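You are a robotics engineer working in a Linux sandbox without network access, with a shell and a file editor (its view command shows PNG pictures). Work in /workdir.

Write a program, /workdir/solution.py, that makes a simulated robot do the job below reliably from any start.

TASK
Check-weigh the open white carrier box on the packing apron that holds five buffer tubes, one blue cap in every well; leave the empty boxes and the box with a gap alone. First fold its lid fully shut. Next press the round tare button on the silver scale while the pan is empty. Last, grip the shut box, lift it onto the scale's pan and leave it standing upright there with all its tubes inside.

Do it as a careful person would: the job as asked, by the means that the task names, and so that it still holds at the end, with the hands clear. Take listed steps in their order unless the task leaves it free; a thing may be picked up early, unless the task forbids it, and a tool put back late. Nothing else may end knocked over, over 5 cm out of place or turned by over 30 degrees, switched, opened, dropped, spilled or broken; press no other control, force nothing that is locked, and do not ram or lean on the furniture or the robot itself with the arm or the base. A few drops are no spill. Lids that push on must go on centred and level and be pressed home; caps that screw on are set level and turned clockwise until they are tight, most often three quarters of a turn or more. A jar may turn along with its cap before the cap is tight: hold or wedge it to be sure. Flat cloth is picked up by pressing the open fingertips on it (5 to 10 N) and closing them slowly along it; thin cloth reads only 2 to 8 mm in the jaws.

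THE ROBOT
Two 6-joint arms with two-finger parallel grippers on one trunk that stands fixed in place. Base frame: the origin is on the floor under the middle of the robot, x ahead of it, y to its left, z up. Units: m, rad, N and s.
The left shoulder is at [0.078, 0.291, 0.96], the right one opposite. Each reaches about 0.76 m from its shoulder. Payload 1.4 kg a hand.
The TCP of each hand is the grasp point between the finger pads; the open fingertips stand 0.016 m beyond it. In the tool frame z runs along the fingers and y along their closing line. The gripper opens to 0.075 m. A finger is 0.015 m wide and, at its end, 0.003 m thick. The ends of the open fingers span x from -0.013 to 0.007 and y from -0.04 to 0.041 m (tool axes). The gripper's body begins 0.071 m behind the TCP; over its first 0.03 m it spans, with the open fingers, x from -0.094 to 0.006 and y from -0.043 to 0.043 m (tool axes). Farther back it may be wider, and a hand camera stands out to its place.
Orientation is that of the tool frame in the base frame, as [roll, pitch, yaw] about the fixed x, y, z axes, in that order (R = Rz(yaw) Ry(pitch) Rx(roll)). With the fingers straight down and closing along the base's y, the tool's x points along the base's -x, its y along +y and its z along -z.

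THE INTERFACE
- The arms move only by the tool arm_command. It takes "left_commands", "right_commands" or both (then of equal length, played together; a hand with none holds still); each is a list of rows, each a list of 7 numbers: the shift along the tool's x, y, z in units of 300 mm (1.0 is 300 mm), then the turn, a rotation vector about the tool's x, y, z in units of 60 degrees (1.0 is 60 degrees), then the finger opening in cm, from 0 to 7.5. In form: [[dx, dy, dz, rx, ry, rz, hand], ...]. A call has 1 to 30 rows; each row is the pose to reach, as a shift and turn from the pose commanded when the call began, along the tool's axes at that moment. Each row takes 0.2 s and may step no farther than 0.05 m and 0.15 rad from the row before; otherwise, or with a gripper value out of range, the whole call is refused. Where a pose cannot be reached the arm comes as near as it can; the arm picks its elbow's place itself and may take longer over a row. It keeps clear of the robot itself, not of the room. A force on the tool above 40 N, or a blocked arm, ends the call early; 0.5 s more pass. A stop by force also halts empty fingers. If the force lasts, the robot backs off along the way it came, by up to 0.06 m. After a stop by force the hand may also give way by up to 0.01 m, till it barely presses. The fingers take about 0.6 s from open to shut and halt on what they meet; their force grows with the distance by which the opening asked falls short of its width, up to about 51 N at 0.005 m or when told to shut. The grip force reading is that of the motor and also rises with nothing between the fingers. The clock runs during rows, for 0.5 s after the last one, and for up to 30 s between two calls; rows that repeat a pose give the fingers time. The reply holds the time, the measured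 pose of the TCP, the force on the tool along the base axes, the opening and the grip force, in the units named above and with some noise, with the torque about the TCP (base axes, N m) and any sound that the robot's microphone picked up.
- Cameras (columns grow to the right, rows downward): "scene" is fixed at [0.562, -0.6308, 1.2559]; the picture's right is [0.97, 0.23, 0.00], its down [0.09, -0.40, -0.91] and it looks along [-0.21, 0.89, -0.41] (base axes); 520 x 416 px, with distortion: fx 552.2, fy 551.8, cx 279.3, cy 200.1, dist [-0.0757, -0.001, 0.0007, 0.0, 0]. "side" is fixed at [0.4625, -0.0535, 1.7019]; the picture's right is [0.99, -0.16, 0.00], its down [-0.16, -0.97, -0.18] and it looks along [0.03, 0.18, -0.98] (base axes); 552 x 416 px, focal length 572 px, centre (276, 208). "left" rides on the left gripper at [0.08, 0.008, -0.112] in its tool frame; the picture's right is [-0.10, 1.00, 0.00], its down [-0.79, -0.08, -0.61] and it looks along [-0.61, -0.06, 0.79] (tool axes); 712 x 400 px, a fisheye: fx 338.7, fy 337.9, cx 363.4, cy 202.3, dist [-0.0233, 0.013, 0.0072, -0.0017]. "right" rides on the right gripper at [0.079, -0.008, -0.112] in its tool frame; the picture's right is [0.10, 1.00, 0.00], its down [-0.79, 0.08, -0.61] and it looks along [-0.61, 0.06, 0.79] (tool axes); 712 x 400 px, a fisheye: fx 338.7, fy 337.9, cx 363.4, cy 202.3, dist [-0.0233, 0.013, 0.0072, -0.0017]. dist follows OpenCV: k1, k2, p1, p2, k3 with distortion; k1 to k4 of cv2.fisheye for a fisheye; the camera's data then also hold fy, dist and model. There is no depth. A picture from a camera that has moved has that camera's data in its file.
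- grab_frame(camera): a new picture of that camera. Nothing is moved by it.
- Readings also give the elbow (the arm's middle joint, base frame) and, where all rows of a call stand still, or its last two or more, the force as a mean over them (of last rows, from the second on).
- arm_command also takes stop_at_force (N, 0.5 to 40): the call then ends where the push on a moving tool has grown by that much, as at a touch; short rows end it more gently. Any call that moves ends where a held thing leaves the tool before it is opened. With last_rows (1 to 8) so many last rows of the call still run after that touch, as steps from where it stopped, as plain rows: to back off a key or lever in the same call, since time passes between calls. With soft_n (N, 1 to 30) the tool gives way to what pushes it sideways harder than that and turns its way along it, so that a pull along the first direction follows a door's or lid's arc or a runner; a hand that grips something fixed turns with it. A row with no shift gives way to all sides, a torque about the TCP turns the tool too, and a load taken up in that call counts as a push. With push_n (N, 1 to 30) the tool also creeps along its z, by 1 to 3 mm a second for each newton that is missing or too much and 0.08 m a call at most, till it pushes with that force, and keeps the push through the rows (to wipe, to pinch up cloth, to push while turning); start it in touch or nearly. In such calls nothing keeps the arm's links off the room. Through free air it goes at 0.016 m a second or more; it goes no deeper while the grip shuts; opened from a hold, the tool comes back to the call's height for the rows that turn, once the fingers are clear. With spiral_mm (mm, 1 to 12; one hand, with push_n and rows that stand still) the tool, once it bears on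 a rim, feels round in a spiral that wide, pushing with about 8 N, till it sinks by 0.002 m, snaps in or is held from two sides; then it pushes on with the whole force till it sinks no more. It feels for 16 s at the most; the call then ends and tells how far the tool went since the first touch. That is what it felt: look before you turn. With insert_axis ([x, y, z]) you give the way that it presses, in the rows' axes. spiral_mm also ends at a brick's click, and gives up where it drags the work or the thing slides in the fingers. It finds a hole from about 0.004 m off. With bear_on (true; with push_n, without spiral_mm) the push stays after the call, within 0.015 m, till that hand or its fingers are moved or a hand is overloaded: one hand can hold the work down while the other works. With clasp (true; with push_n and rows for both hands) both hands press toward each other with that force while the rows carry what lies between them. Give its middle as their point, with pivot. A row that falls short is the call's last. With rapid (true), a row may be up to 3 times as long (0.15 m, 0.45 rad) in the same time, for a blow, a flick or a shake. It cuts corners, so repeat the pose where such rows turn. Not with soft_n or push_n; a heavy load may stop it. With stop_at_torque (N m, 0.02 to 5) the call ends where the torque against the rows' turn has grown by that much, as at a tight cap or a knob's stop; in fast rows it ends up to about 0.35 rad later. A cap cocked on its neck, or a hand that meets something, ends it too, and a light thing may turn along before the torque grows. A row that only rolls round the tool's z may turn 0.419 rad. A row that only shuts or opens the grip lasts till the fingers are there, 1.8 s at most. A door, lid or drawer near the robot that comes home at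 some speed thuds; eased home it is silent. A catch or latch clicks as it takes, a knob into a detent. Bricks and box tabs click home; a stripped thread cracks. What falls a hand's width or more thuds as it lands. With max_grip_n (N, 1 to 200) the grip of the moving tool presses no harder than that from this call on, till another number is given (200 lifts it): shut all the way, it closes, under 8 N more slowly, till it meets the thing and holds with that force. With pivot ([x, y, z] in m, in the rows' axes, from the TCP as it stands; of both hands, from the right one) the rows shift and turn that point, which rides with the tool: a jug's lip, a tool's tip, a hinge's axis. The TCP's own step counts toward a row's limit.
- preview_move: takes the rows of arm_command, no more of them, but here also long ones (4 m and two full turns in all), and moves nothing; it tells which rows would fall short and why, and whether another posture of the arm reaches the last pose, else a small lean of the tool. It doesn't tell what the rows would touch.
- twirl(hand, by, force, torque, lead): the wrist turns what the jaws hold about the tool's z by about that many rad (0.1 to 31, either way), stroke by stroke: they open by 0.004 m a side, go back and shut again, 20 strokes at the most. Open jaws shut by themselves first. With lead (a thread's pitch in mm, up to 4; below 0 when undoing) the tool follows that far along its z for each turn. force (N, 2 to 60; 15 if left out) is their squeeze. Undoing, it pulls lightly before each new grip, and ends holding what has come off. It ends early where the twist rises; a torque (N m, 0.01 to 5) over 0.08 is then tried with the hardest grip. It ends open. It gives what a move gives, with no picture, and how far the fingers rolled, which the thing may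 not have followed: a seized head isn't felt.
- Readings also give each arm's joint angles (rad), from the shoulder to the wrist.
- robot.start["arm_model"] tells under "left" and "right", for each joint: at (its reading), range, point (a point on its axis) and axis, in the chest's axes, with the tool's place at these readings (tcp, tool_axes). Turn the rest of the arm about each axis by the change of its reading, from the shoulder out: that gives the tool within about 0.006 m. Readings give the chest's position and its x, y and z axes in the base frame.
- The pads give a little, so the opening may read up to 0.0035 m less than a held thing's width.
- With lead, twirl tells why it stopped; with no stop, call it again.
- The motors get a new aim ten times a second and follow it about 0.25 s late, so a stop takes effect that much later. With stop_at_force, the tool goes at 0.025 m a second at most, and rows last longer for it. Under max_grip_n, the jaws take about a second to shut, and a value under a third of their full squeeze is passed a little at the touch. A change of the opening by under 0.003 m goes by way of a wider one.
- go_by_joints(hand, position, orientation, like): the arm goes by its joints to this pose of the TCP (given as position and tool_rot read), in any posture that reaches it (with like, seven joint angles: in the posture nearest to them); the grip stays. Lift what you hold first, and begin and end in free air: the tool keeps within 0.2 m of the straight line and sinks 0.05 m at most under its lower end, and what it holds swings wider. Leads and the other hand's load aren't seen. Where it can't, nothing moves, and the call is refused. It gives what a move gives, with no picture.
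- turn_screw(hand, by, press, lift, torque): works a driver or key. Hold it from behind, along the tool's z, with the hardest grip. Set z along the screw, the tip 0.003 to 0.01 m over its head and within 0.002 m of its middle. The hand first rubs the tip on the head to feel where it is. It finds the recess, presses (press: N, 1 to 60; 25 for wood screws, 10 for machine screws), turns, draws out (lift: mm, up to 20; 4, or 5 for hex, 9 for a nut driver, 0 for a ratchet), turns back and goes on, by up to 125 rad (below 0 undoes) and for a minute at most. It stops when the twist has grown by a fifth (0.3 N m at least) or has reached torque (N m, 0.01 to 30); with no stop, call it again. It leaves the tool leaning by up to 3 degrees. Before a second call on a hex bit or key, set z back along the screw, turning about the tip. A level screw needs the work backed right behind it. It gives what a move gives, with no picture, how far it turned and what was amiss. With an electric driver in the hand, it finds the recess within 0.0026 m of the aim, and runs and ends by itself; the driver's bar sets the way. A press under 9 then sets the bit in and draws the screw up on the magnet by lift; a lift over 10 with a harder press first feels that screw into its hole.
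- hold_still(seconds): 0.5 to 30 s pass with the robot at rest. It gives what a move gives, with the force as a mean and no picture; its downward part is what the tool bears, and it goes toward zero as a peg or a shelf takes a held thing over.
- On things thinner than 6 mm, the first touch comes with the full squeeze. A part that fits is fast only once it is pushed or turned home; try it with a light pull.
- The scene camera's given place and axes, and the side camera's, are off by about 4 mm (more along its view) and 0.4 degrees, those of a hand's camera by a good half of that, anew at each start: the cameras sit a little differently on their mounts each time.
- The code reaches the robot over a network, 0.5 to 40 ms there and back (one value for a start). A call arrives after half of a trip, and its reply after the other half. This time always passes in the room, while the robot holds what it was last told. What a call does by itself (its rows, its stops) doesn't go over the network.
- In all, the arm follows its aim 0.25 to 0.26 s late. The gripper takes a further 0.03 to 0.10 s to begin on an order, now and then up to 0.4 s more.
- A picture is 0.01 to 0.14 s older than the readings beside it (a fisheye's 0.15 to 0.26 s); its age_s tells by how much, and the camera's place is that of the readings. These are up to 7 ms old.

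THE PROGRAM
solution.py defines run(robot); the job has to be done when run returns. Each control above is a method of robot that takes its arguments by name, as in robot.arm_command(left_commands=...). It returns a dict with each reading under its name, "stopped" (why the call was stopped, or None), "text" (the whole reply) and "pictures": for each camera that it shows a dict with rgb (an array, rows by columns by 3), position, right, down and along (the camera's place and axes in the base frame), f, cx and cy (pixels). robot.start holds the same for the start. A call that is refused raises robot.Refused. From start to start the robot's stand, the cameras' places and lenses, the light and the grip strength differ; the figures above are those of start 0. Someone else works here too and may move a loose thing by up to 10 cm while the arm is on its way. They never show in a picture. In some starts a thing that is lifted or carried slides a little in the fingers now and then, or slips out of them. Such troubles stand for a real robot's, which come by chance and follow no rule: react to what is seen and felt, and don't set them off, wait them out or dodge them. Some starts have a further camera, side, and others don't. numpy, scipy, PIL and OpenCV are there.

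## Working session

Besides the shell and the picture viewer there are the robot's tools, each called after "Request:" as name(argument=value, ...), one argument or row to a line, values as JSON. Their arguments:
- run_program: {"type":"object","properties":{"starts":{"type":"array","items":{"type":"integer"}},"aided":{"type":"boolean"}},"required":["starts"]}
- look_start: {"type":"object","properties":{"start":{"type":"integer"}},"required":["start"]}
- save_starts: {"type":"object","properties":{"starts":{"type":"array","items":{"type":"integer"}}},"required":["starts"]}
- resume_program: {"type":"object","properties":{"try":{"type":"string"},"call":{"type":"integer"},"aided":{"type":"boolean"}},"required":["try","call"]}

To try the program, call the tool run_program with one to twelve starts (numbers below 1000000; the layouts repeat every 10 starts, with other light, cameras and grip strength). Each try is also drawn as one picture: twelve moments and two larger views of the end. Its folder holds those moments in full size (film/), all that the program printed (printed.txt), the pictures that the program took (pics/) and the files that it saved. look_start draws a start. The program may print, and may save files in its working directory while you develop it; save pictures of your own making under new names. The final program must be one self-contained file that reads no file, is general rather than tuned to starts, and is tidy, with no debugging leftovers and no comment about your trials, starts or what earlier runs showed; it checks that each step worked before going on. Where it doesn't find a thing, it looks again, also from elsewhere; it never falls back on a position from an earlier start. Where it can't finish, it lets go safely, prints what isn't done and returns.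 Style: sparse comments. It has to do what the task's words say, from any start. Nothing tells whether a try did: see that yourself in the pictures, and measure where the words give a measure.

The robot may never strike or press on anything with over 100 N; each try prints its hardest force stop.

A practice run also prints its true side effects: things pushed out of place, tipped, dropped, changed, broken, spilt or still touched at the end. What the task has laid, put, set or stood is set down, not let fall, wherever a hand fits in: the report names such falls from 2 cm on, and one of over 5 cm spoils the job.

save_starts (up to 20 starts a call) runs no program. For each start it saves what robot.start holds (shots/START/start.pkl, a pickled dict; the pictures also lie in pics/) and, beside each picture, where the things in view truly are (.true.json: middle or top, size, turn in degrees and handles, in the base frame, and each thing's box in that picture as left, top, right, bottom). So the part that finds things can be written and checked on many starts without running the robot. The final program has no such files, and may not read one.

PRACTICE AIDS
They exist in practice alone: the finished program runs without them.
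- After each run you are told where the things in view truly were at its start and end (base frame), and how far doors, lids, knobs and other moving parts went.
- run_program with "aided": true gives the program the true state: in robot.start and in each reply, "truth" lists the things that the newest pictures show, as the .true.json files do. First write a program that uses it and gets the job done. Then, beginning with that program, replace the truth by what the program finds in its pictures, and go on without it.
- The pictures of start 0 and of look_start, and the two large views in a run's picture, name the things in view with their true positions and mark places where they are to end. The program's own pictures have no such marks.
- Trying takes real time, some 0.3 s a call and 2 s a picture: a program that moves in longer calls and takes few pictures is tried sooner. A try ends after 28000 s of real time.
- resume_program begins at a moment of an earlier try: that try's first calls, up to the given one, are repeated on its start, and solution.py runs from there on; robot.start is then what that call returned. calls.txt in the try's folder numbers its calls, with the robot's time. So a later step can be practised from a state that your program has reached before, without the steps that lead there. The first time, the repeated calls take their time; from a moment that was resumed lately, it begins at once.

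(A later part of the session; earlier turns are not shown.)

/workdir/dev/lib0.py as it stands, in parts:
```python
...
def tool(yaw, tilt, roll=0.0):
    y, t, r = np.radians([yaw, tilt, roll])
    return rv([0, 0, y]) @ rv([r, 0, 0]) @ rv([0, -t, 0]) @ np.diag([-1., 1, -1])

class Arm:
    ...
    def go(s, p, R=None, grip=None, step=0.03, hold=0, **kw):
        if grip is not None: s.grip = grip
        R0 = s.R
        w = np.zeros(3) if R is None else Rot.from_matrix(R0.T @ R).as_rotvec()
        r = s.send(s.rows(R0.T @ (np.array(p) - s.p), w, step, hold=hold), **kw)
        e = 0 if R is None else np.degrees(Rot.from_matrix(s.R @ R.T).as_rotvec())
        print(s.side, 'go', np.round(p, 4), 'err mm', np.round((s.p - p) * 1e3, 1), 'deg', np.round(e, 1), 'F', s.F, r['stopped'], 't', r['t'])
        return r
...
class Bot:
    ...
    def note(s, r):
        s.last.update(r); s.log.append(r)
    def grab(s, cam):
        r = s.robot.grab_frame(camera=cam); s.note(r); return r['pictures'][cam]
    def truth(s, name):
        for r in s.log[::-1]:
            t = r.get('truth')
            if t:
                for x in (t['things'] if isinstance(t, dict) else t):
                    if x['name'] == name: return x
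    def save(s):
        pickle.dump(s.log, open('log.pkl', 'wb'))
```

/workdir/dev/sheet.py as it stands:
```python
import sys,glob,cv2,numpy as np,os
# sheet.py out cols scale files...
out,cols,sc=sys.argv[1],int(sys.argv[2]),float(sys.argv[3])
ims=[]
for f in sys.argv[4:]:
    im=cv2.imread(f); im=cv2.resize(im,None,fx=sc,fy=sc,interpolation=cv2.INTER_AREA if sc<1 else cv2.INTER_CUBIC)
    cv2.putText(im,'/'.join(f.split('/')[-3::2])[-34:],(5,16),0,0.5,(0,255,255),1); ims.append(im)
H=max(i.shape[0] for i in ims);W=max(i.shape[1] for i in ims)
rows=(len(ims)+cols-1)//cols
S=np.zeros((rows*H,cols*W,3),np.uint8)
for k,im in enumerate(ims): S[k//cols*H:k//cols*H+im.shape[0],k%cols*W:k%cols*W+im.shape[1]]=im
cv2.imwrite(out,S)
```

View /workdir/dev/s.png

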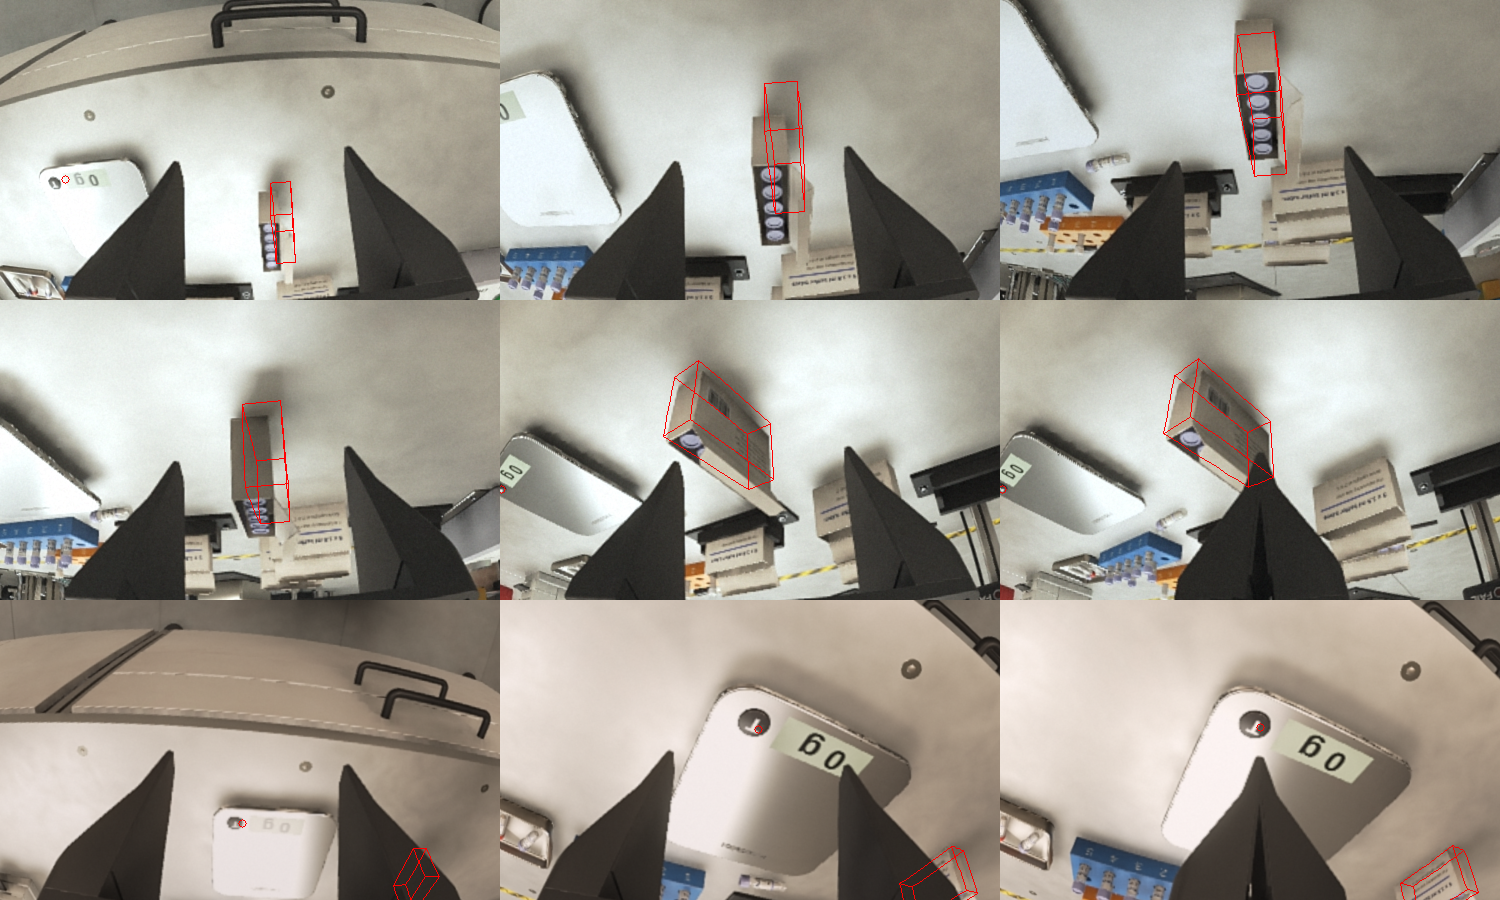

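```bash
cd /workdir
cat > dev/e2.py <<'E'

def run(robot):
    b = Bot(robot); L, Rr = b.left, b.right
    box = np.array(b.truth('carrier box')['centre']); tare = np.array(b.truth('check scale tare button')['centre'])
    def at(A, p, R, cam, grip=None):
        A.go(p, R, grip=grip, hold=2); A.go(p, R, hold=2); b.grab(cam)
    at(L, [0.40, 0.14, 1.02], tool(-10, 20), 'left')
    for k in range(2):
        r = robot.hold_still(seconds=0.5); b.note(r); print(L.p, r['left_joint angles'])
    at(Rr, [0.36, -0.14, 1.02], tool(10, 15), 'right')
    at(L, box + [-0.03, 0, 0.12], tool(0, 32), 'left')
    at(L, box + [0, 0, 0.09], tool(0, 32), 'left')
    at(L, box + [0, -0.02, 0.09], tool(0, 32), 'left')
    at(L, box + [-0.02, 0, 0.075], tool(0, 32), 'left')
    at(L, box + [-0.02, 0.02, 0.08], tool(0, 32), 'left', grip=0)
    at(L, box + [0, 0.05, 0.07], tool(0, 32), 'left')
    at(L, box + [0, 0.05, 0.045], tool(0, 32), 'left')
    b.grab('scene'); b.grab('right')
    b.save()
E
cat dev/lib0.py dev/e2.py > solution.py
```

```text
(no output)
```

Request:
run_program(
  starts=[0,1,2,3],
  aided=true,
)

```text
start 0: the program ran to its end; ended at 25 s after 31 calls; force stops 0; side effects: none; picture: runs/003_start0/film.png
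truly, at the start (base frame, m): box lid middle [0.6, 0.167, 0.883], turned to 120.0 degrees (shut 0.0, open 115.0); check scale tare button middle [0.512, -0.095, 0.839], slid to -0.0 (shut 0.0, open 0.002); carrier box middle [0.6, 0.15, 0.845], turned 0.0 degrees; check scale pan top [0.588, -0.05, 0.838], turned -90.0 degrees; packed small tube middle [0.57, 0.15, 0.845], turned 0.0 degrees; packed small tube middle [0.585, 0.15, 0.845], turned 37.0 degrees; packed small tube middle [0.6, 0.15, 0.845], turned 74.0 degrees; packed small tube middle [0.615, 0.15, 0.845], turned 111.0 degrees; check scale middle [0.57, -0.05, 0.829], turned -90.0 degrees; packed small tube middle [0.63, 0.15, 0.845], turned 148.0 degrees; top drawer middle [0.542, 0.19, 0.655], slid to 0.0 (shut 0.0, open 0.34)
truly, at the end (base frame, m): box lid middle [0.6, 0.167, 0.883], turned to 120.0 degrees (shut 0.0, open 115.0); check scale tare button middle [0.512, -0.095, 0.839], slid to -0.0 (shut 0.0, open 0.002); carrier box middle [0.6, 0.15, 0.845], turned 0.0 degrees; check scale pan top [0.588, -0.05, 0.838], turned -90.0 degrees; packed small tube middle [0.6, 0.15, 0.845], turned 74.0 degrees; packed small tube middle [0.585, 0.15, 0.845], turned 37.0 degrees; packed small tube middle [0.615, 0.15, 0.845], turned 111.0 degrees; packed small tube middle [0.57, 0.15, 0.845], turned 0.0 degrees; packed small tube middle [0.63, 0.15, 0.845], turned 148.0 degrees; carrier box middle [0.735, 0.195, 0.845], turned -82.0 degrees; box lid middle [0.752, 0.197, 0.883], turned to 120.0 degrees (shut 0.0, open 115.0); carrier box middle [0.75, 0.05, 0.851], turned -90.0 degrees; packed small tube middle [0.813, 0.165, 0.845], turned 15.0 degrees; packed small tube middle [0.817, 0.195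, 0.845], turned -59.0 degrees; carrier box middle [0.815, 0.18, 0.845], turned -96.0 degrees; packed small tube middle [0.812, 0.15, 0.845], turned 52.0 degrees
truly, parts that move: box lid turns from 0 (shut) to 115 (open) degrees: 120 at the start, 120 to 120 on the way, 120 at the end; check scale tare button slides from 0 (shut) to 2 (open) mm: -0 at the start, -0 to -0 on the way, -0 at the end; top drawer slides from 0 (shut) to 340 (open) mm: 0 at the start, 0 to 0 on the way, 0 at the end; box lid turns from 0 (shut) to 115 (open) degrees: 120 at the start, 120 to 120 on the way, 120 at the end; box lid turns from 0 (shut) to 115 (open) degrees: 120 at the start, 120 to 120 on the way, 120 at the end; box lid turns from 0 (shut) to 115 (open) degrees: 120 at the start, 120 to 120 on the way, 120 at the end
left go [0.4  0.14 1.02] err mm [-4.2 -1.6  0.2] deg [-0.1  0.4 -0.2] F [-2.4  1.9 -1.6] None t 1.8
left go [0.4  0.14 1.02] err mm [1.2 0.2 1. ] deg [-0.3 -0.5  0.2] F [-1.1  0.   0.1] None t 2.9
[0.4012 0.1402 1.021 ] [0.449, 0.258, 0.0, 1.368, 1.171, 1.663, 0.262]
[0.4013 0.1402 1.021 ] [0.449, 0.258, 0.0, 1.367, 1.171, 1.663, 0.262]
right go [ 0.36 -0.14  1.02] err mm [-0.4  2.  -3.2] deg [-0.1  0.5  0.1] F [2.5 1.3 2.5] None t 6.6
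right go [ 0.36 -0.14  1.02] err mm [ 0.   0.  -0.9] deg [0.1 0.1 0. ] F [2.1 1.5 1.8] None t 7.7
left go [0.57  0.15  0.965] err mm [0.7 0.1 3.4] deg [ 0.2 -0.2 -0.6] F [-7.5  1.9 -2.5] None t 9.9
left go [0.57  0.15  0.965] err mm [1.4 1.3 0.2] deg [ 0.1 -0.1  0.3] F [-0.5 -0.1  1.3] None t 11.0
left go [0.6   0.15  0.935] err mm [-0.4  0.3 -1.2] deg [ 0.2 -0.1  0.5] F [-6.9  2.4 -2.4] None t 12.3
left go [0.6   0.15  0.935] err mm [ 1.  -0.5  0.9] deg [ 0.  -0.3  0.3] F [-8.2  2.7 -1.2] None t 13.4
left go [0.6   0.13  0.935] err mm [0.8 2.9 1.4] deg [-0.4 -0.  -0.4] F [-6.4  4.  -2.1] None t 14.6
left go [0.6   0.13  0.935] err mm [-0.7 -1.5 -0.8] deg [ 0.2  0.3 -0.4] F [-8.9  2.6 -2.2] None t 15.7
left go [0.58 0.15 0.92] err mm [-0.1 -1.1 -9.2] deg [0.4 0.8 0.3] F [11.7 -3.6  1.8] None t 17.0
left go [0.58 0.15 0.92] err mm [-1.   0.  -4.6] deg [0.2 0.7 0.1] F [ 4.8 -2.8  0.2] None t 18.1
left go [0.58  0.17  0.925] err mm [ 0.1 -0.4  2.6] deg [-0.1 -0.5  0. ] F [ 3.7 -1.5  0.7] None t 19.3
left go [0.58  0.17  0.925] err mm [-1.2  0.9  2.4] deg [ 0.1 -0.2 -0.2] F [ 0.8 -0.1 -0.6] None t 20.4
left go [0.6   0.2   0.915] err mm [ 1.5 -0.2  6.3] deg [-0.4 -0.9  0.2] F [-7.8  1.1 -1.3] None t 21.7
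left go [0.6   0.2   0.915] err mm [0.5 0.  1.4] deg [-0.1  0.1 -0.1] F [-6.4  1.3 -1.9] None t 22.9
left go [0.6  0.2  0.89] err mm [-0.4 -0.8  0.1] deg [-0.   0.2 -0.2] F [ 1.6 -0.5  1.2] None t 24.0
left go [0.6  0.2  0.89] err mm [-0.2  0.1  0. ] deg [-0.   0.2 -0.1] F [1.4 0.2 2.3] None t 25.1

start 1: the program ran to its end; ended at 27 s after 31 calls; force stops 0; side effects: none; picture: runs/003_start1/film.png
truly, at the start (base frame, m): box lid middle [0.55, 0.067, 0.883], turned to 120.0 degrees (shut 0.0, open 115.0); check scale tare button middle [0.462, -0.195, 0.839], slid to -0.0 (shut 0.0, open 0.002); carrier box middle [0.55, 0.05, 0.845], turned 0.0 degrees; check scale pan top [0.538, -0.15, 0.838], turned -90.0 degrees; check scale middle [0.52, -0.15, 0.829], turned -90.0 degrees; packed small tube middle [0.52, 0.05, 0.845], turned 0.0 degrees; packed small tube middle [0.535, 0.05, 0.845], turned 37.0 degrees; packed small tube middle [0.55, 0.05, 0.845], turned 74.0 degrees; packed small tube middle [0.565, 0.05, 0.845], turned 111.0 degrees; packed small tube middle [0.58, 0.05, 0.845], turned 148.0 degrees; loose small tube middle [0.64, -0.102, 0.826], turned 1.0 degrees
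truly, at the end (base frame, m): box lid middle [0.55, 0.067, 0.883], turned to 120.0 degrees (shut 0.0, open 115.0); check scale tare button middle [0.462, -0.195, 0.839], slid to -0.0 (shut 0.0, open 0.002); carrier box middle [0.55, 0.05, 0.845], turned 0.0 degrees; check scale pan top [0.538, -0.15, 0.838], turned -90.0 degrees; packed small tube middle [0.55, 0.05, 0.845], turned 74.0 degrees; packed small tube middle [0.535, 0.05, 0.845], turned 37.0 degrees; packed small tube middle [0.565, 0.05, 0.845], turned 111.0 degrees; packed small tube middle [0.52, 0.05, 0.845], turned 0.0 degrees; packed small tube middle [0.58, 0.05, 0.845], turned 148.0 degrees; carrier box middle [0.685, 0.095, 0.845], turned -82.0 degrees; box lid middle [0.702, 0.097, 0.883], turned to 120.0 degrees (shut 0.0, open 115.0); carrier box middle [0.7, -0.05, 0.851], turned -90.0 degrees; box lid middle [0.717, -0.05, 0.889], turned to 120.0 degrees (shut 0.0, open 115.0); packed small tube middle [0.763, 0.065, 0.845], turned 15.0 degrees; packed small tube middle [0.762, 0.05, 0.845], turned 52.0 degrees; packed small tube middle [0.767, 0.095, 0.845], turned -59.0 degrees
truly, parts that move: box lid turns from 0 (shut) to 115 (open) degrees: 120 at the start, 120 to 120 on the way, 120 at the end; check scale tare button slides from 0 (shut) to 2 (open) mm: -0 at the start, -0 to -0 on the way, -0 at the end; box lid turns from 0 (shut) to 115 (open) degrees: 120 at the start, 120 to 120 on the way, 120 at the end; box lid turns from 0 (shut) to 115 (open) degrees: 120 at the start, 120 to 120 on the way, 120 at the end; top drawer slides from 0 (shut) to 340 (open) mm: 0 at the start, 0 to 0 on the way, 0 at the end; check button slides from 0 (shut) to 4 (open) mm: -0 at the start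, -0 to -0 on the way, -0 at the end; box lid turns from 0 (shut) to 115 (open) degrees: 120 at the start, 120 to 120 on the way, 120 at the end
left go [0.4  0.14 1.02] err mm [-2.4 -0.4 -0.1] deg [-0.3  0.3 -0.5] F [-4.2  2.7 -2.3] None t 3.4
left go [0.4  0.14 1.02] err mm [ 0.5 -0.1  0.7] deg [-0.1 -0.2  0.2] F [-2.2  1.5 -2.1] None t 4.5
[0.4005 0.1399 1.0207] [0.45, 0.262, 0.0, 1.365, 1.176, 1.665, 0.264]
[0.4005 0.1399 1.0207] [0.45, 0.262, 0.0, 1.365, 1.176, 1.665, 0.264]
right go [ 0.36 -0.14  1.02] err mm [-2.8  2.3  1.8] deg [ 0.5 -0.2 -0.4] F [-1.1 -0.5  0. ] None t 8.3
right go [ 0.36 -0.14  1.02] err mm [-0.4 -0.1 -1.9] deg [-0.1  0.3  0.2] F [-2.5 -0.4 -2.4] None t 9.4
left go [0.52  0.05  0.965] err mm [-2.4  5.8  2.2] deg [0.6 0.5 0.2] F [-4.5  3.2 -1.6] None t 11.6
left go [0.52  0.05  0.965] err mm [ 3.3 -2.   0.6] deg [-0.3 -0.7 -0.1] F [-1.3  1.9  0.4] None t 12.8
left go [0.55  0.05  0.935] err mm [-1.1 -1.3  0.5] deg [-0.  -0.1  0.4] F [-4.1  1.  -0.5] None t 14.1
left go [0.55  0.05  0.935] err mm [ 0.2  0.2 -0.6] deg [ 0.2 -0.1  0. ] F [-4.6  2.3 -1.1] None t 15.3
left go [0.55  0.03  0.935] err mm [ 4.8 -0.8 -3.4] deg [-0.2  0.3 -0.2] F [ 7.1 -5.   3.4] None t 16.4
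left go [0.55  0.03  0.935] err mm [ -1.6  -0.  -12.3] deg [ 0.5  1.3 -0. ] F [ 2.4 -1.5 -1.1] None t 17.6
left go [0.53 0.05 0.92] err mm [-4.6 -2.1  7.6] deg [-0.4 -0.7 -0. ] F [-8.9  5.  -3.3] None t 18.7
left go [0.53 0.05 0.92] err mm [1.8 0.2 7.6] deg [-0.4 -1.1 -0. ] F [-6.   2.  -1.3] None t 19.9
left go [0.53  0.07  0.925] err mm [  1.3   0.1 -10.8] deg [0.7 0.9 0.1] F [ 2.3 -1.7  0.3] None t 21.0
left go [0.53  0.07  0.925] err mm [ 1.3  0.  -1. ] deg [ 0.2 -0.   0.1] F [ 2.4 -2.7 -0.4] None t 22.2
left go [0.55  0.1   0.915] err mm [-1.1  0.1  5.8] deg [ 0.2 -0.2  0.4] F [ 4.1 -1.7  1.2] None t 23.5
left go [0.55  0.1   0.915] err mm [ 0.5 -0.6  4.8] deg [-0.4 -0.3 -0.4] F [ 3.1 -1.4  1.4] None t 24.7
left go [0.55 0.1  0.89] err mm [ 1.6 -1.4  7.4] deg [-0.6 -0.6 -0.4] F [-0.6  0.4  1.4] None t 25.8
left go [0.55 0.1  0.89] err mm [-0.6 -0.8 -2. ] deg [-0.1  0.3 -0.1] F [ 0.6 -0.5  1.9] None t 27.0

start 2: the program ran to its end; ended at 25 s after 31 calls; force stops 0; side effects: none; picture: runs/003_start2/film.png
truly, at the start (base frame, m): box lid middle [0.55, 0.117, 0.883], turned to 120.0 degrees (shut 0.0, open 115.0); check scale tare button middle [0.462, -0.145, 0.839], slid to -0.0 (shut 0.0, open 0.002); carrier box middle [0.55, 0.1, 0.845], turned 0.0 degrees; check scale pan top [0.538, -0.1, 0.838], turned -90.0 degrees; packed small tube middle [0.52, 0.1, 0.845], turned 0.0 degrees; packed small tube middle [0.535, 0.1, 0.845], turned 37.0 degrees; packed small tube middle [0.55, 0.1, 0.845], turned 74.0 degrees; packed small tube middle [0.565, 0.1, 0.845], turned 111.0 degrees; check scale middle [0.52, -0.1, 0.829], turned -90.0 degrees; packed small tube middle [0.58, 0.1, 0.845], turned 148.0 degrees; top drawer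 middle [0.492, 0.14, 0.655], slid to 0.0 (shut 0.0, open 0.34); box lid middle [0.702, 0.147, 0.883], turned to 120.0 degrees (shut 0.0, open 115.0); carrier box middle [0.685, 0.145, 0.845], turned -82.0 degrees; loose small tube middle [0.64, -0.052, 0.826], turned 1.0 degrees
truly, at the end (base frame, m): box lid middle [0.55, 0.117, 0.883], turned to 120.0 degrees (shut 0.0, open 115.0); check scale tare button middle [0.462, -0.145, 0.839], slid to -0.0 (shut 0.0, open 0.002); carrier box middle [0.55, 0.1, 0.845], turned 0.0 degrees; check scale pan top [0.538, -0.1, 0.838], turned -90.0 degrees; packed small tube middle [0.55, 0.1, 0.845], turned 74.0 degrees; packed small tube middle [0.535, 0.1, 0.845], turned 37.0 degrees; packed small tube middle [0.565, 0.1, 0.845], turned 111.0 degrees; packed small tube middle [0.52, 0.1, 0.845], turned 0.0 degrees; packed small tube middle [0.58, 0.1, 0.845], turned 148.0 degrees; carrier box middle [0.685, 0.145, 0.845], turned -82.0 degrees; box lid middle [0.702, 0.147, 0.883], turned to 120.0 degrees (shut 0.0, open 115.0); carrier box middle [0.7, 0.0, 0.851], turned -90.0 degrees; packed small tube middle [0.763, 0.115, 0.845], turned 15.0 degrees; packed small tube middle [0.767, 0.145, 0.845], turned -59.0 degrees; carrier box middle [0.765, 0.13, 0.845], turned -96.0 degrees; packed small tube middle [0.762, 0.1, 0.845], turned 52.0 degrees
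truly, parts that move: box lid turns from 0 (shut) to 115 (open) degrees: 120 at the start, 120 to 120 on the way, 120 at the end; check scale tare button slides from 0 (shut) to 2 (open) mm: -0 at the start, -0 to -0 on the way, -0 at the end; top drawer slides from 0 (shut) to 340 (open) mm: 0 at the start, 0 to 0 on the way, 0 at the end; box lid turns from 0 (shut) to 115 (open) degrees: 120 at the start, 120 to 120 on the way, 120 at the end; box lid turns from 0 (shut) to 115 (open) degrees: 120 at the start, 120 to 120 on the way, 120 at the end
left go [0.4  0.14 1.02] err mm [-3.3 -2.5  2. ] deg [-0.4  0.4  0.1] F [ 0.6 -0.6  1.2] None t 1.7
left go [0.4  0.14 1.02] err mm [ 1.  -0.2  2.1] deg [-0.2 -0.4  0.1] F [-2.5 -0.1  0.8] None t 2.9
[0.401  0.1399 1.022 ] [0.45, 0.26, 0.0, 1.36, 1.178, 1.667, 0.264]
[0.401  0.1399 1.022 ] [0.45, 0.26, 0.0, 1.36, 1.178, 1.667, 0.264]
right go [ 0.36 -0.14  1.02] err mm [-0.2  0.7 -3.6] deg [-0.2  0.5  0.1] F [-0.6  0.9 -0.6] None t 6.6
right go [ 0.36 -0.14  1.02] err mm [-0.3  0.4 -1.1] deg [0.1 0.1 0. ] F [1.6 0.4 0. ] None t 7.8
left go [0.52  0.1   0.965] err mm [ 4.1  3.  -1.6] deg [ 0.5  0.3 -0.9] F [-5.8  3.5 -2.1] None t 9.7
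left go [0.52  0.1   0.965] err mm [ 2.1  0.7 -6.9] deg [0.1 0.4 0.5] F [ 4.9 -1.4  2. ] None t 10.8
left go [0.55  0.1   0.935] err mm [-6.2 -2.1  7.4] deg [ 0.  -0.7  0.3] F [-6.5  1.8 -1.4] None t 12.2
left go [0.55  0.1   0.935] err mm [ 1.3 -0.5  0.3] deg [-0.2 -0.2  0.1] F [-6.   2.7 -2.1] None t 13.3
left go [0.55  0.08  0.935] err mm [2.5 2.8 0.5] deg [-0.3 -0.3 -0.3] F [-6.6  4.7 -1.6] None t 14.4
left go [0.55  0.08  0.935] err mm [ 1.4 -0.3  0.6] deg [-0.1 -0.1 -0.1] F [-2.8  1.3 -1. ] None t 15.5
left go [0.53 0.1  0.92] err mm [ -4.   -2.4 -12. ] deg [0.8 1.5 0. ] F [ 1.2 -1.7 -1. ] None t 16.9
left go [0.53 0.1  0.92] err mm [-0.7  2.3 -2.7] deg [0.4 0.5 0.4] F [ 0.7 -1.7 -1.6] None t 18.0
left go [0.53  0.12  0.925] err mm [ 1.8 -0.2  6.3] deg [-0.4 -0.9 -0.2] F [ 2.9 -2.2  1.3] None t 19.1
left go [0.53  0.12  0.925] err mm [-0.1 -0.9  4.4] deg [-0.3 -0.6 -0.4] F [ 2.6 -0.5  0.4] None t 20.2
left go [0.55  0.15  0.915] err mm [-3.   2.4  2.2] deg [-0.2 -0.   0.6] F [-3.4  1.6 -0.3] None t 21.6
left go [0.55  0.15  0.915] err mm [1.4 0.2 0.8] deg [-0.   0.1 -0. ] F [-3.8  1.  -0.3] None t 22.7
left go [0.55 0.15 0.89] err mm [ 0.9 -1.4  2.4] deg [-0.1 -0.3 -0.1] F [1.9 0.5 2.7] None t 23.8
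left go [0.55 0.15 0.89] err mm [-0.5 -0.3 -1.5] deg [ 0.1 -0.1 -0.2] F [-0.7  0.2  0.4] None t 25.0

start 3: the program ran to its end; ended at 26 s after 31 calls; force stops 0; side effects: none; picture: runs/003_start3/film.png
truly, at the start (base frame, m): box lid middle [0.6, 0.167, 0.883], turned to 120.0 degrees (shut 0.0, open 115.0); check scale tare button middle [0.512, -0.095, 0.839], slid to -0.0 (shut 0.0, open 0.002); carrier box middle [0.6, 0.15, 0.845], turned 0.0 degrees; check scale pan top [0.588, -0.05, 0.838], turned -90.0 degrees; packed small tube middle [0.57, 0.15, 0.845], turned 0.0 degrees; packed small tube middle [0.585, 0.15, 0.845], turned 37.0 degrees; check scale middle [0.57, -0.05, 0.829], turned -90.0 degrees; packed small tube middle [0.6, 0.15, 0.845], turned 74.0 degrees; packed small tube middle [0.615, 0.15, 0.845], turned 111.0 degrees; packed small tube middle [0.63, 0.15, 0.845], turned 148.0 degrees
truly, at the end (base frame, m): box lid middle [0.6, 0.167, 0.883], turned to 120.0 degrees (shut 0.0, open 115.0); check scale tare button middle [0.512, -0.095, 0.839], slid to -0.0 (shut 0.0, open 0.002); carrier box middle [0.6, 0.15, 0.845], turned 0.0 degrees; check scale pan top [0.588, -0.05, 0.838], turned -90.0 degrees; packed small tube middle [0.6, 0.15, 0.845], turned 74.0 degrees; packed small tube middle [0.585, 0.15, 0.845], turned 37.0 degrees; packed small tube middle [0.615, 0.15, 0.845], turned 111.0 degrees; packed small tube middle [0.57, 0.15, 0.845], turned 0.0 degrees; packed small tube middle [0.63, 0.15, 0.845], turned 148.0 degrees; carrier box middle [0.735, 0.195, 0.845], turned -82.0 degrees; box lid middle [0.752, 0.197, 0.883], turned to 120.0 degrees (shut 0.0, open 115.0); carrier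 box middle [0.75, 0.05, 0.851], turned -90.0 degrees; packed small tube middle [0.813, 0.165, 0.845], turned 15.0 degrees; packed small tube middle [0.817, 0.195, 0.845], turned -59.0 degrees; carrier box middle [0.815, 0.18, 0.845], turned -96.0 degrees; packed small tube middle [0.812, 0.15, 0.845], turned 52.0 degrees
truly, parts that move: box lid turns from 0 (shut) to 115 (open) degrees: 120 at the start, 120 to 120 on the way, 120 at the end; check scale tare button slides from 0 (shut) to 2 (open) mm: -0 at the start, -0 to -0 on the way, -0 at the end; box lid turns from 0 (shut) to 115 (open) degrees: 120 at the start, 120 to 120 on the way, 120 at the end; box lid turns from 0 (shut) to 115 (open) degrees: 120 at the start, 120 to 120 on the way, 120 at the end; top drawer slides from 0 (shut) to 340 (open) mm: 0 at the start, 0 to 0 on the way, 0 at the end; box lid turns from 0 (shut) to 115 (open) degrees: 120 at the start, 120 to 120 on the way, 120 at the end
left go [0.4  0.14 1.02] err mm [-2.7  1.3  0.7] deg [-0.3  0.6  0.4] F [-3.9  2.6 -2.8] None t 2.0
left go [0.4  0.14 1.02] err mm [0.  0.2 0.6] deg [ 0.  -0.1  0.3] F [-4.2  2.4 -2.1] None t 3.1
[0.4    0.1401 1.0207] [0.452, 0.26, 0.0, 1.365, 1.178, 1.667, 0.265]
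[0.4    0.1401 1.0207] [0.452, 0.26, 0.0, 1.365, 1.178, 1.667, 0.265]
right go [ 0.36 -0.14  1.02] err mm [-1.9  1.7  1.8] deg [0.3 0.3 0.2] F [0.6 0.4 2.3] None t 6.9
right go [ 0.36 -0.14  1.02] err mm [ 0.2  0.2 -1.2] deg [0.2 0.1 0.1] F [1.6 2.3 1.2] None t 8.0
left go [0.57  0.15  0.965] err mm [ 1.  -4.3  3.4] deg [ 0.  -0.8 -1.2] F [-7.5  2.1 -2.2] None t 10.2
left go [0.57  0.15  0.965] err mm [ 1.6 -0.2  3.1] deg [-0.  -0.6 -0.1] F [-2.4 -0.4  0.5] None t 11.3
left go [0.6   0.15  0.935] err mm [-0.3  1.4 -2.2] deg [ 0.1 -0.   0.5] F [-9.8  2.9 -2.4] None t 12.7
left go [0.6   0.15  0.935] err mm [ 0.8  0.2 -0.1] deg [0.2 0.3 0.2] F [-9.9  2.9 -3.3] None t 13.8
left go [0.6   0.13  0.935] err mm [ 0.8  2.2 -3.2] deg [-0.1  0.1 -0. ] F [0.2 0.8 0. ] None t 15.0
left go [0.6   0.13  0.935] err mm [-1.1  0.1 -0.2] deg [-0.1  0.2 -0.1] F [-6.9  2.2 -2.1] None t 16.1
left go [0.58 0.15 0.92] err mm [-1.1 -3.5 -5. ] deg [ 0.3  0.9 -0. ] F [ 8.2 -3.   1.6] None t 17.5
left go [0.58 0.15 0.92] err mm [-0.7  0.5 -4.6] deg [0.4 0.4 0.1] F [ 6.5 -1.9  0.8] None t 18.6
left go [0.58  0.17  0.925] err mm [-0.8  0.9  0.9] deg [-0.1 -0.1  0.4] F [-3.3 -0.5 -2.6] None t 19.8
left go [0.58  0.17  0.925] err mm [0.6 0.  1.5] deg [-0.4 -0.3 -0.3] F [ 4.7 -1.7  1.4] None t 20.9
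left go [0.6   0.2   0.915] err mm [ 1.8 -0.7 11.4] deg [ 0.  -1.3 -0. ] F [-1.3 -0.2  0.4] None t 22.3
left go [0.6   0.2   0.915] err mm [ 0.3 -0.1  3. ] deg [-0.  -0.3  0. ] F [-0.1 -0.2  1.3] None t 23.4
left go [0.6  0.2  0.89] err mm [-1.3 -0.3 -0.5] deg [-0.   0.3 -0.1] F [ 2.7 -1.7  2. ] None t 24.6
left go [0.6  0.2  0.89] err mm [-0.2 -0.1 -2.5] deg [ 0.   0.2 -0.1] F [-1.2 -0.2  1. ] None t 25.7
```

```bash
cd /workdir; ls runs/003_start1/pics | grep png | tr '\n' ' '; P=runs/003_start; python3 dev/sheet.py dev/s.png 3 1 ${P}1/pics/003_left.png ${P}2/pics/003_left.png ${P}3/pics/003_left.png $(ls ${P}[123]/pics/*_right.png | grep -v 000_ | awk 'NR%2==1') $(ls ${P}1/pics/*_left.png | tail -n 7 | sed -n '1p;2p;4p;5p;6p;7p')
```

```text
000_left.png 000_right.png 000_scene.png 000_side.png 003_left.png 009_right.png 013_left.png 016_left.png 020_left.png 023_left.png 026_left.png 030_left.png 033_left.png 034_scene.png 035_right.png 
```

View /workdir/dev/s.png

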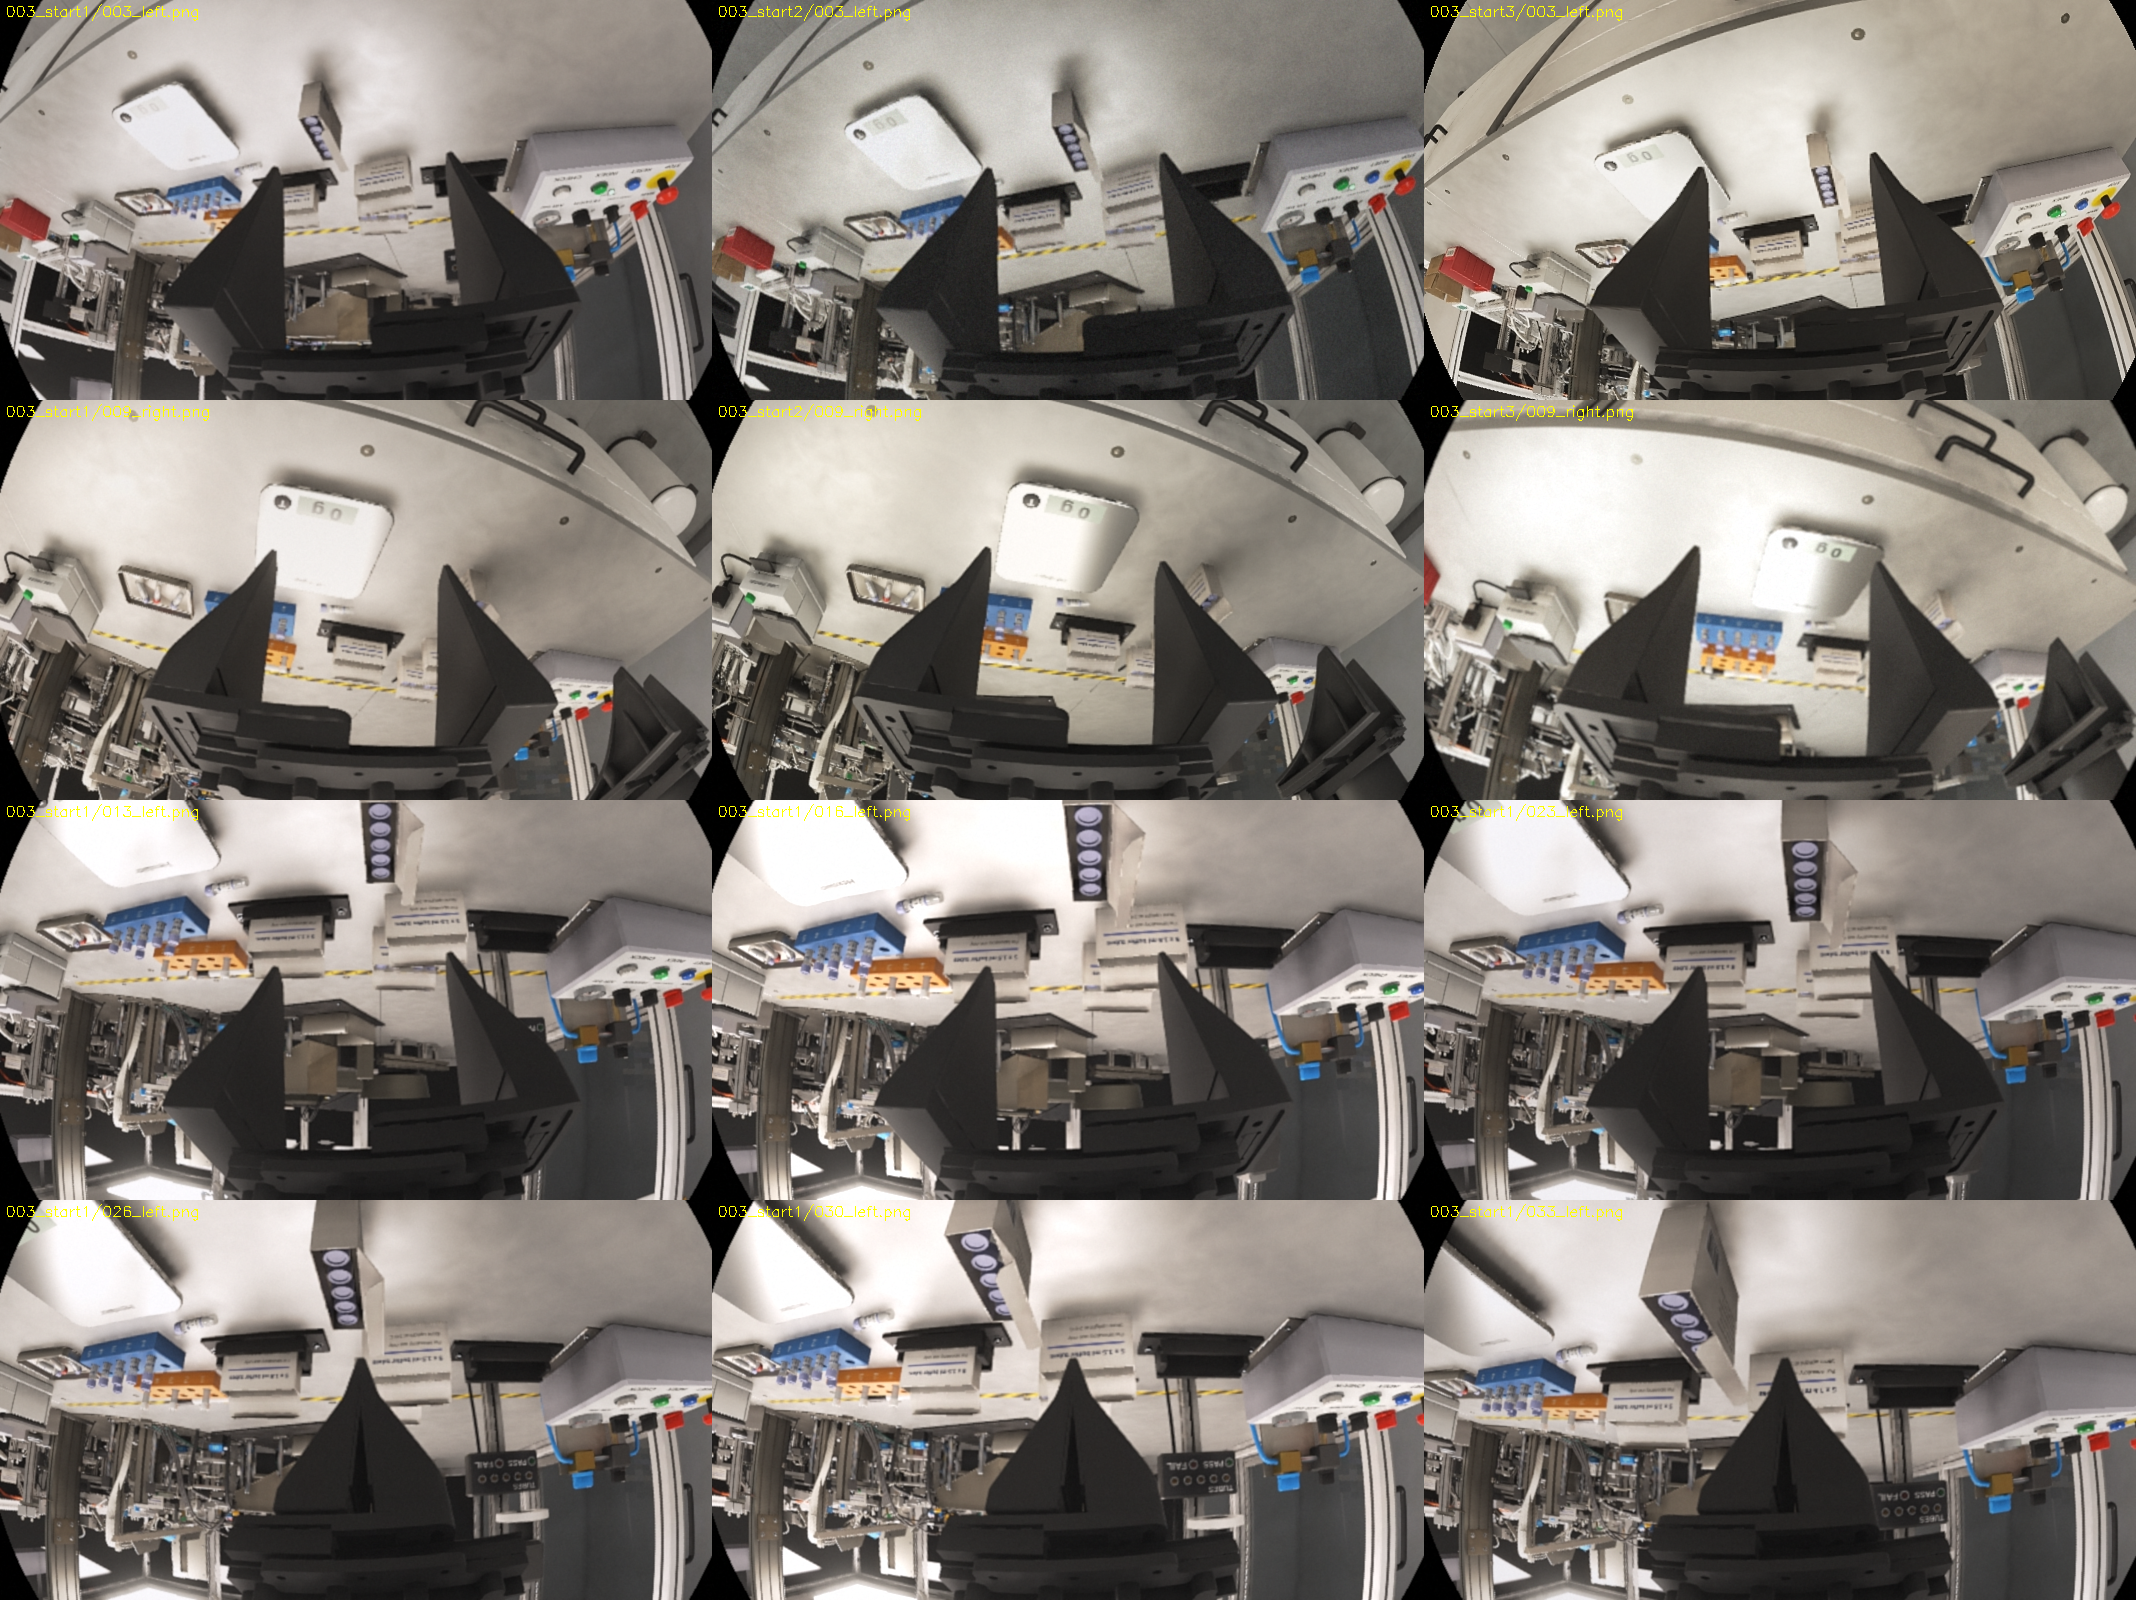

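```bash
cd /workdir; cat > dev/lib1.py <<'E'
import numpy as np, cv2, pickle, time
from scipy.spatial.transform import Rotation as Rot

def rpy(v): return Rot.from_euler('xyz', v).as_matrix()
def rv(v): return cv2.Rodrigues(np.asarray(v, float))[0]
def log(R): return Rot.from_matrix(R).as_rotvec()
def tool(yaw, tilt, roll=0.0):
    y, t, r = np.radians([yaw, tilt, roll])
    return rv([0, 0, y]) @ rv([r, 0, 0]) @ rv([0, -t, 0]) @ np.diag([-1., 1, -1])
LIVE = [0, 1, 3, 4, 5, 6]
class Chain:
    def __init__(s, start, side):
        m = start['arm_model'][side]
        s.at, s.range, s.point, s.axis = (np.array(m[k], float)[LIVE] for k in ('at', 'range', 'point', 'axis'))
        s.axis /= np.linalg.norm(s.axis, axis=1)[:, None]
        chest = np.array(start['chest position'])
        s.point = s.point + chest
        s.tcp = np.array(m['tcp']) + chest
        s.axes = Rot.from_matrix(np.array(m['tool_axes']).T).as_matrix()
    def fk(s, q):
        R, t, ax, pt = np.eye(3), np.zeros(3), [], []
        for a, c, d in zip(s.axis, s.point, q - s.at):
            ax.append(R @ a); pt.append(R @ c + t)
            Q = rv(a * d)
            t = t + R @ (c - Q @ c); R = R @ Q
        p = R @ s.tcp + t
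        ax = np.array(ax)
        return p, R @ s.axes, np.vstack([np.cross(ax, p - np.array(pt)).T, ax.T])
    def ik(s, p, R, q):
        W = np.array([1, 1, 1, .2, .2, .2])
        for _ in range(60):
            pp, RR, J = s.fk(q)
            e = W * np.r_[p - pp, log(R @ RR.T)]
            if np.linalg.norm(e) < 1e-6: break
            J = J * W[:, None]
            dq = np.linalg.solve(J.T @ J + 1e-5 * np.eye(6), J.T @ e)
            q = np.clip(q + dq * min(1, 0.3 / np.abs(dq).max()), s.range[:, 0], s.range[:, 1])
        return q, np.linalg.norm(e)
E
cat > dev/e3.py <<'E'

def run(robot):
    st = robot.start; ch = Chain(st, 'left')
    cp, cR = np.array(st['left_position']), rpy(st['left_tool_rot'])
    out = []
    def go(p, R, n, hold=0, tag=''):
        nonlocal cp, cR
        d, w = cR.T @ (p - cp), log(cR.T @ R)
        rows = [[*map(float, d * k / n / .3), *map(float, w * k / n / np.radians(60)), 0.0] for k in list(range(1, n + 1)) + [n] * hold]
        r = robot.arm_command(left_commands=rows)
        cp, cR = p, R
        out.append((tag, p, R, r))
    P = np.array([.55, .13, .94]); R = tool(0, 33)
    go(P, R, 14, 2, 'start')
    for ax in (1, 2, 0):
        for k in list(range(1, 7)) + list(range(5, -7, -1)) + list(range(-5, 1)):
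            go(P + np.eye(3)[ax] * k * .004, R, 1, 0, 'ax%d' % ax)
    q0, _ = ch.ik(P, R, ch.at)
    for j in range(6):
        for k in list(range(1, 5)) + list(range(3, -5, -1)) + list(range(-3, 1)):
            p, Rk, _ = ch.fk(q0 + np.eye(6)[j] * k * .012)
            go(p, Rk, 1, 0, 'j%d' % j)
    rng = np.random.default_rng(0)
    for k in range(30):
        go(P + rng.uniform(-.025, .025, 3), R, 5, 0, 'rnd')
    pickle.dump((st, out), open('log.pkl', 'wb'))
E
cat dev/lib1.py dev/e3.py > solution.py
```

```text
(no output)
```

Request:
run_program(
  starts=[1,3],
)

```text
start 1: the program ran to its end; ended at 174 s after 199 calls; force stops 0; side effects: none; picture: runs/004_start1/film.png
truly, at the start (base frame, m): box lid middle [0.55, 0.067, 0.883], turned to 120.0 degrees (shut 0.0, open 115.0); check scale tare button middle [0.462, -0.195, 0.839], slid to -0.0 (shut 0.0, open 0.002); carrier box middle [0.55, 0.05, 0.845], turned 0.0 degrees; check scale pan top [0.538, -0.15, 0.838], turned -90.0 degrees; check scale middle [0.52, -0.15, 0.829], turned -90.0 degrees; packed small tube middle [0.52, 0.05, 0.845], turned 0.0 degrees; packed small tube middle [0.535, 0.05, 0.845], turned 37.0 degrees; packed small tube middle [0.55, 0.05, 0.845], turned 74.0 degrees; packed small tube middle [0.565, 0.05, 0.845], turned 111.0 degrees; packed small tube middle [0.58, 0.05, 0.845], turned 148.0 degrees; loose small tube middle [0.64, -0.102, 0.826], turned 1.0 degrees
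truly, at the end (base frame, m): box lid middle [0.55, 0.067, 0.883], turned to 120.0 degrees (shut 0.0, open 115.0); check scale tare button middle [0.462, -0.195, 0.839], slid to -0.0 (shut 0.0, open 0.002); carrier box middle [0.55, 0.05, 0.845], turned 0.0 degrees; check scale pan top [0.538, -0.15, 0.838], turned -90.0 degrees; packed small tube middle [0.565, 0.05, 0.845], turned 111.0 degrees; packed small tube middle [0.58, 0.05, 0.845], turned 148.0 degrees; packed small tube middle [0.55, 0.05, 0.845], turned 74.0 degrees; packed small tube middle [0.535, 0.05, 0.845], turned 37.0 degrees; packed small tube middle [0.52, 0.05, 0.845], turned 0.0 degrees; box lid middle [0.702, 0.097, 0.883], turned to 120.0 degrees (shut 0.0, open 115.0); carrier box middle [0.685, 0.095, 0.845], turned -82.0 degrees; box lid middle [0.717, -0.05, 0.889], turned to 120.0 degrees (shut 0.0, open 115.0); box lid middle [0.782, 0.078, 0.883], turned to 120.0 degrees (shut 0.0, open 115.0); packed small tube middle [0.767, 0.095, 0.845], turned -59.0 degrees; packed small tube middle [0.763, 0.065, 0.845], turned 15.0 degrees; packed small tube middle [0.768, 0.11, 0.845], turned -96.0 degrees
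truly, parts that move: box lid turns from 0 (shut) to 115 (open) degrees: 120 at the start, 120 to 120 on the way, 120 at the end; check scale tare button slides from 0 (shut) to 2 (open) mm: -0 at the start, -0 to -0 on the way, -0 at the end; box lid turns from 0 (shut) to 115 (open) degrees: 120 at the start, 120 to 120 on the way, 120 at the end; box lid turns from 0 (shut) to 115 (open) degrees: 120 at the start, 120 to 120 on the way, 120 at the end; box lid turns from 0 (shut) to 115 (open) degrees: 120 at the start, 120 to 120 on the way, 120 at the end; box lid turns from 0 (shut) to 115 (open) degrees: 120 at the start, 120 to 120 on the way, 120 at the end; check button slides from 0 (shut) to 4 (open) mm: -0 at the start, -0 to -0 on the way, -0 at the end

start 3: the program ran to its end; ended at 174 s after 199 calls; force stops 0; side effects: none; picture: runs/004_start3/film.png
truly, at the start (base frame, m): box lid middle [0.6, 0.167, 0.883], turned to 120.0 degrees (shut 0.0, open 115.0); check scale tare button middle [0.512, -0.095, 0.839], slid to -0.0 (shut 0.0, open 0.002); carrier box middle [0.6, 0.15, 0.845], turned 0.0 degrees; check scale pan top [0.588, -0.05, 0.838], turned -90.0 degrees; packed small tube middle [0.57, 0.15, 0.845], turned 0.0 degrees; packed small tube middle [0.585, 0.15, 0.845], turned 37.0 degrees; check scale middle [0.57, -0.05, 0.829], turned -90.0 degrees; packed small tube middle [0.6, 0.15, 0.845], turned 74.0 degrees; packed small tube middle [0.615, 0.15, 0.845], turned 111.0 degrees; packed small tube middle [0.63, 0.15, 0.845], turned 148.0 degrees
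truly, at the end (base frame, m): box lid middle [0.6, 0.167, 0.883], turned to 120.0 degrees (shut 0.0, open 115.0); check scale tare button middle [0.512, -0.095, 0.839], slid to -0.0 (shut 0.0, open 0.002); carrier box middle [0.6, 0.15, 0.845], turned 0.0 degrees; check scale pan top [0.588, -0.05, 0.838], turned -90.0 degrees; packed small tube middle [0.57, 0.15, 0.845], turned 0.0 degrees; packed small tube middle [0.585, 0.15, 0.845], turned 37.0 degrees; packed small tube middle [0.6, 0.15, 0.845], turned 74.0 degrees; packed small tube middle [0.615, 0.15, 0.845], turned 111.0 degrees; packed small tube middle [0.63, 0.15, 0.845], turned 148.0 degrees; check scale middle [0.57, -0.05, 0.829], turned -90.0 degrees; box lid middle [0.752, 0.197, 0.883], turned to 120.0 degrees (shut 0.0, open 115.0); loose small tube middle [0.69, -0.002, 0.826], turned 1.0 degrees; carrier box middle [0.735, 0.195, 0.845], turned -82.0 degrees; box lid middle [0.767, 0.05, 0.889], turned to 120.0 degrees (shut 0.0, open 115.0); carrier box middle [0.75, 0.05, 0.851], turned -90.0 degrees; racked small tube middle [0.719, -0.074, 0.846], turned -147.0 degrees
truly, parts that move: box lid turns from 0 (shut) to 115 (open) degrees: 120 at the start, 120 to 120 on the way, 120 at the end; check scale tare button slides from 0 (shut) to 2 (open) mm: -0 at the start, -0 to -0 on the way, -0 at the end; box lid turns from 0 (shut) to 115 (open) degrees: 120 at the start, 120 to 120 on the way, 120 at the end; box lid turns from 0 (shut) to 115 (open) degrees: 120 at the start, 120 to 120 on the way, 120 at the end; box lid turns from 0 (shut) to 115 (open) degrees: 120 at the start, 120 to 120 on the way, 120 at the end; top drawer slides from 0 (shut) to 340 (open) mm: 0 at the start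, 0 to 0 on the way, 0 at the end
```

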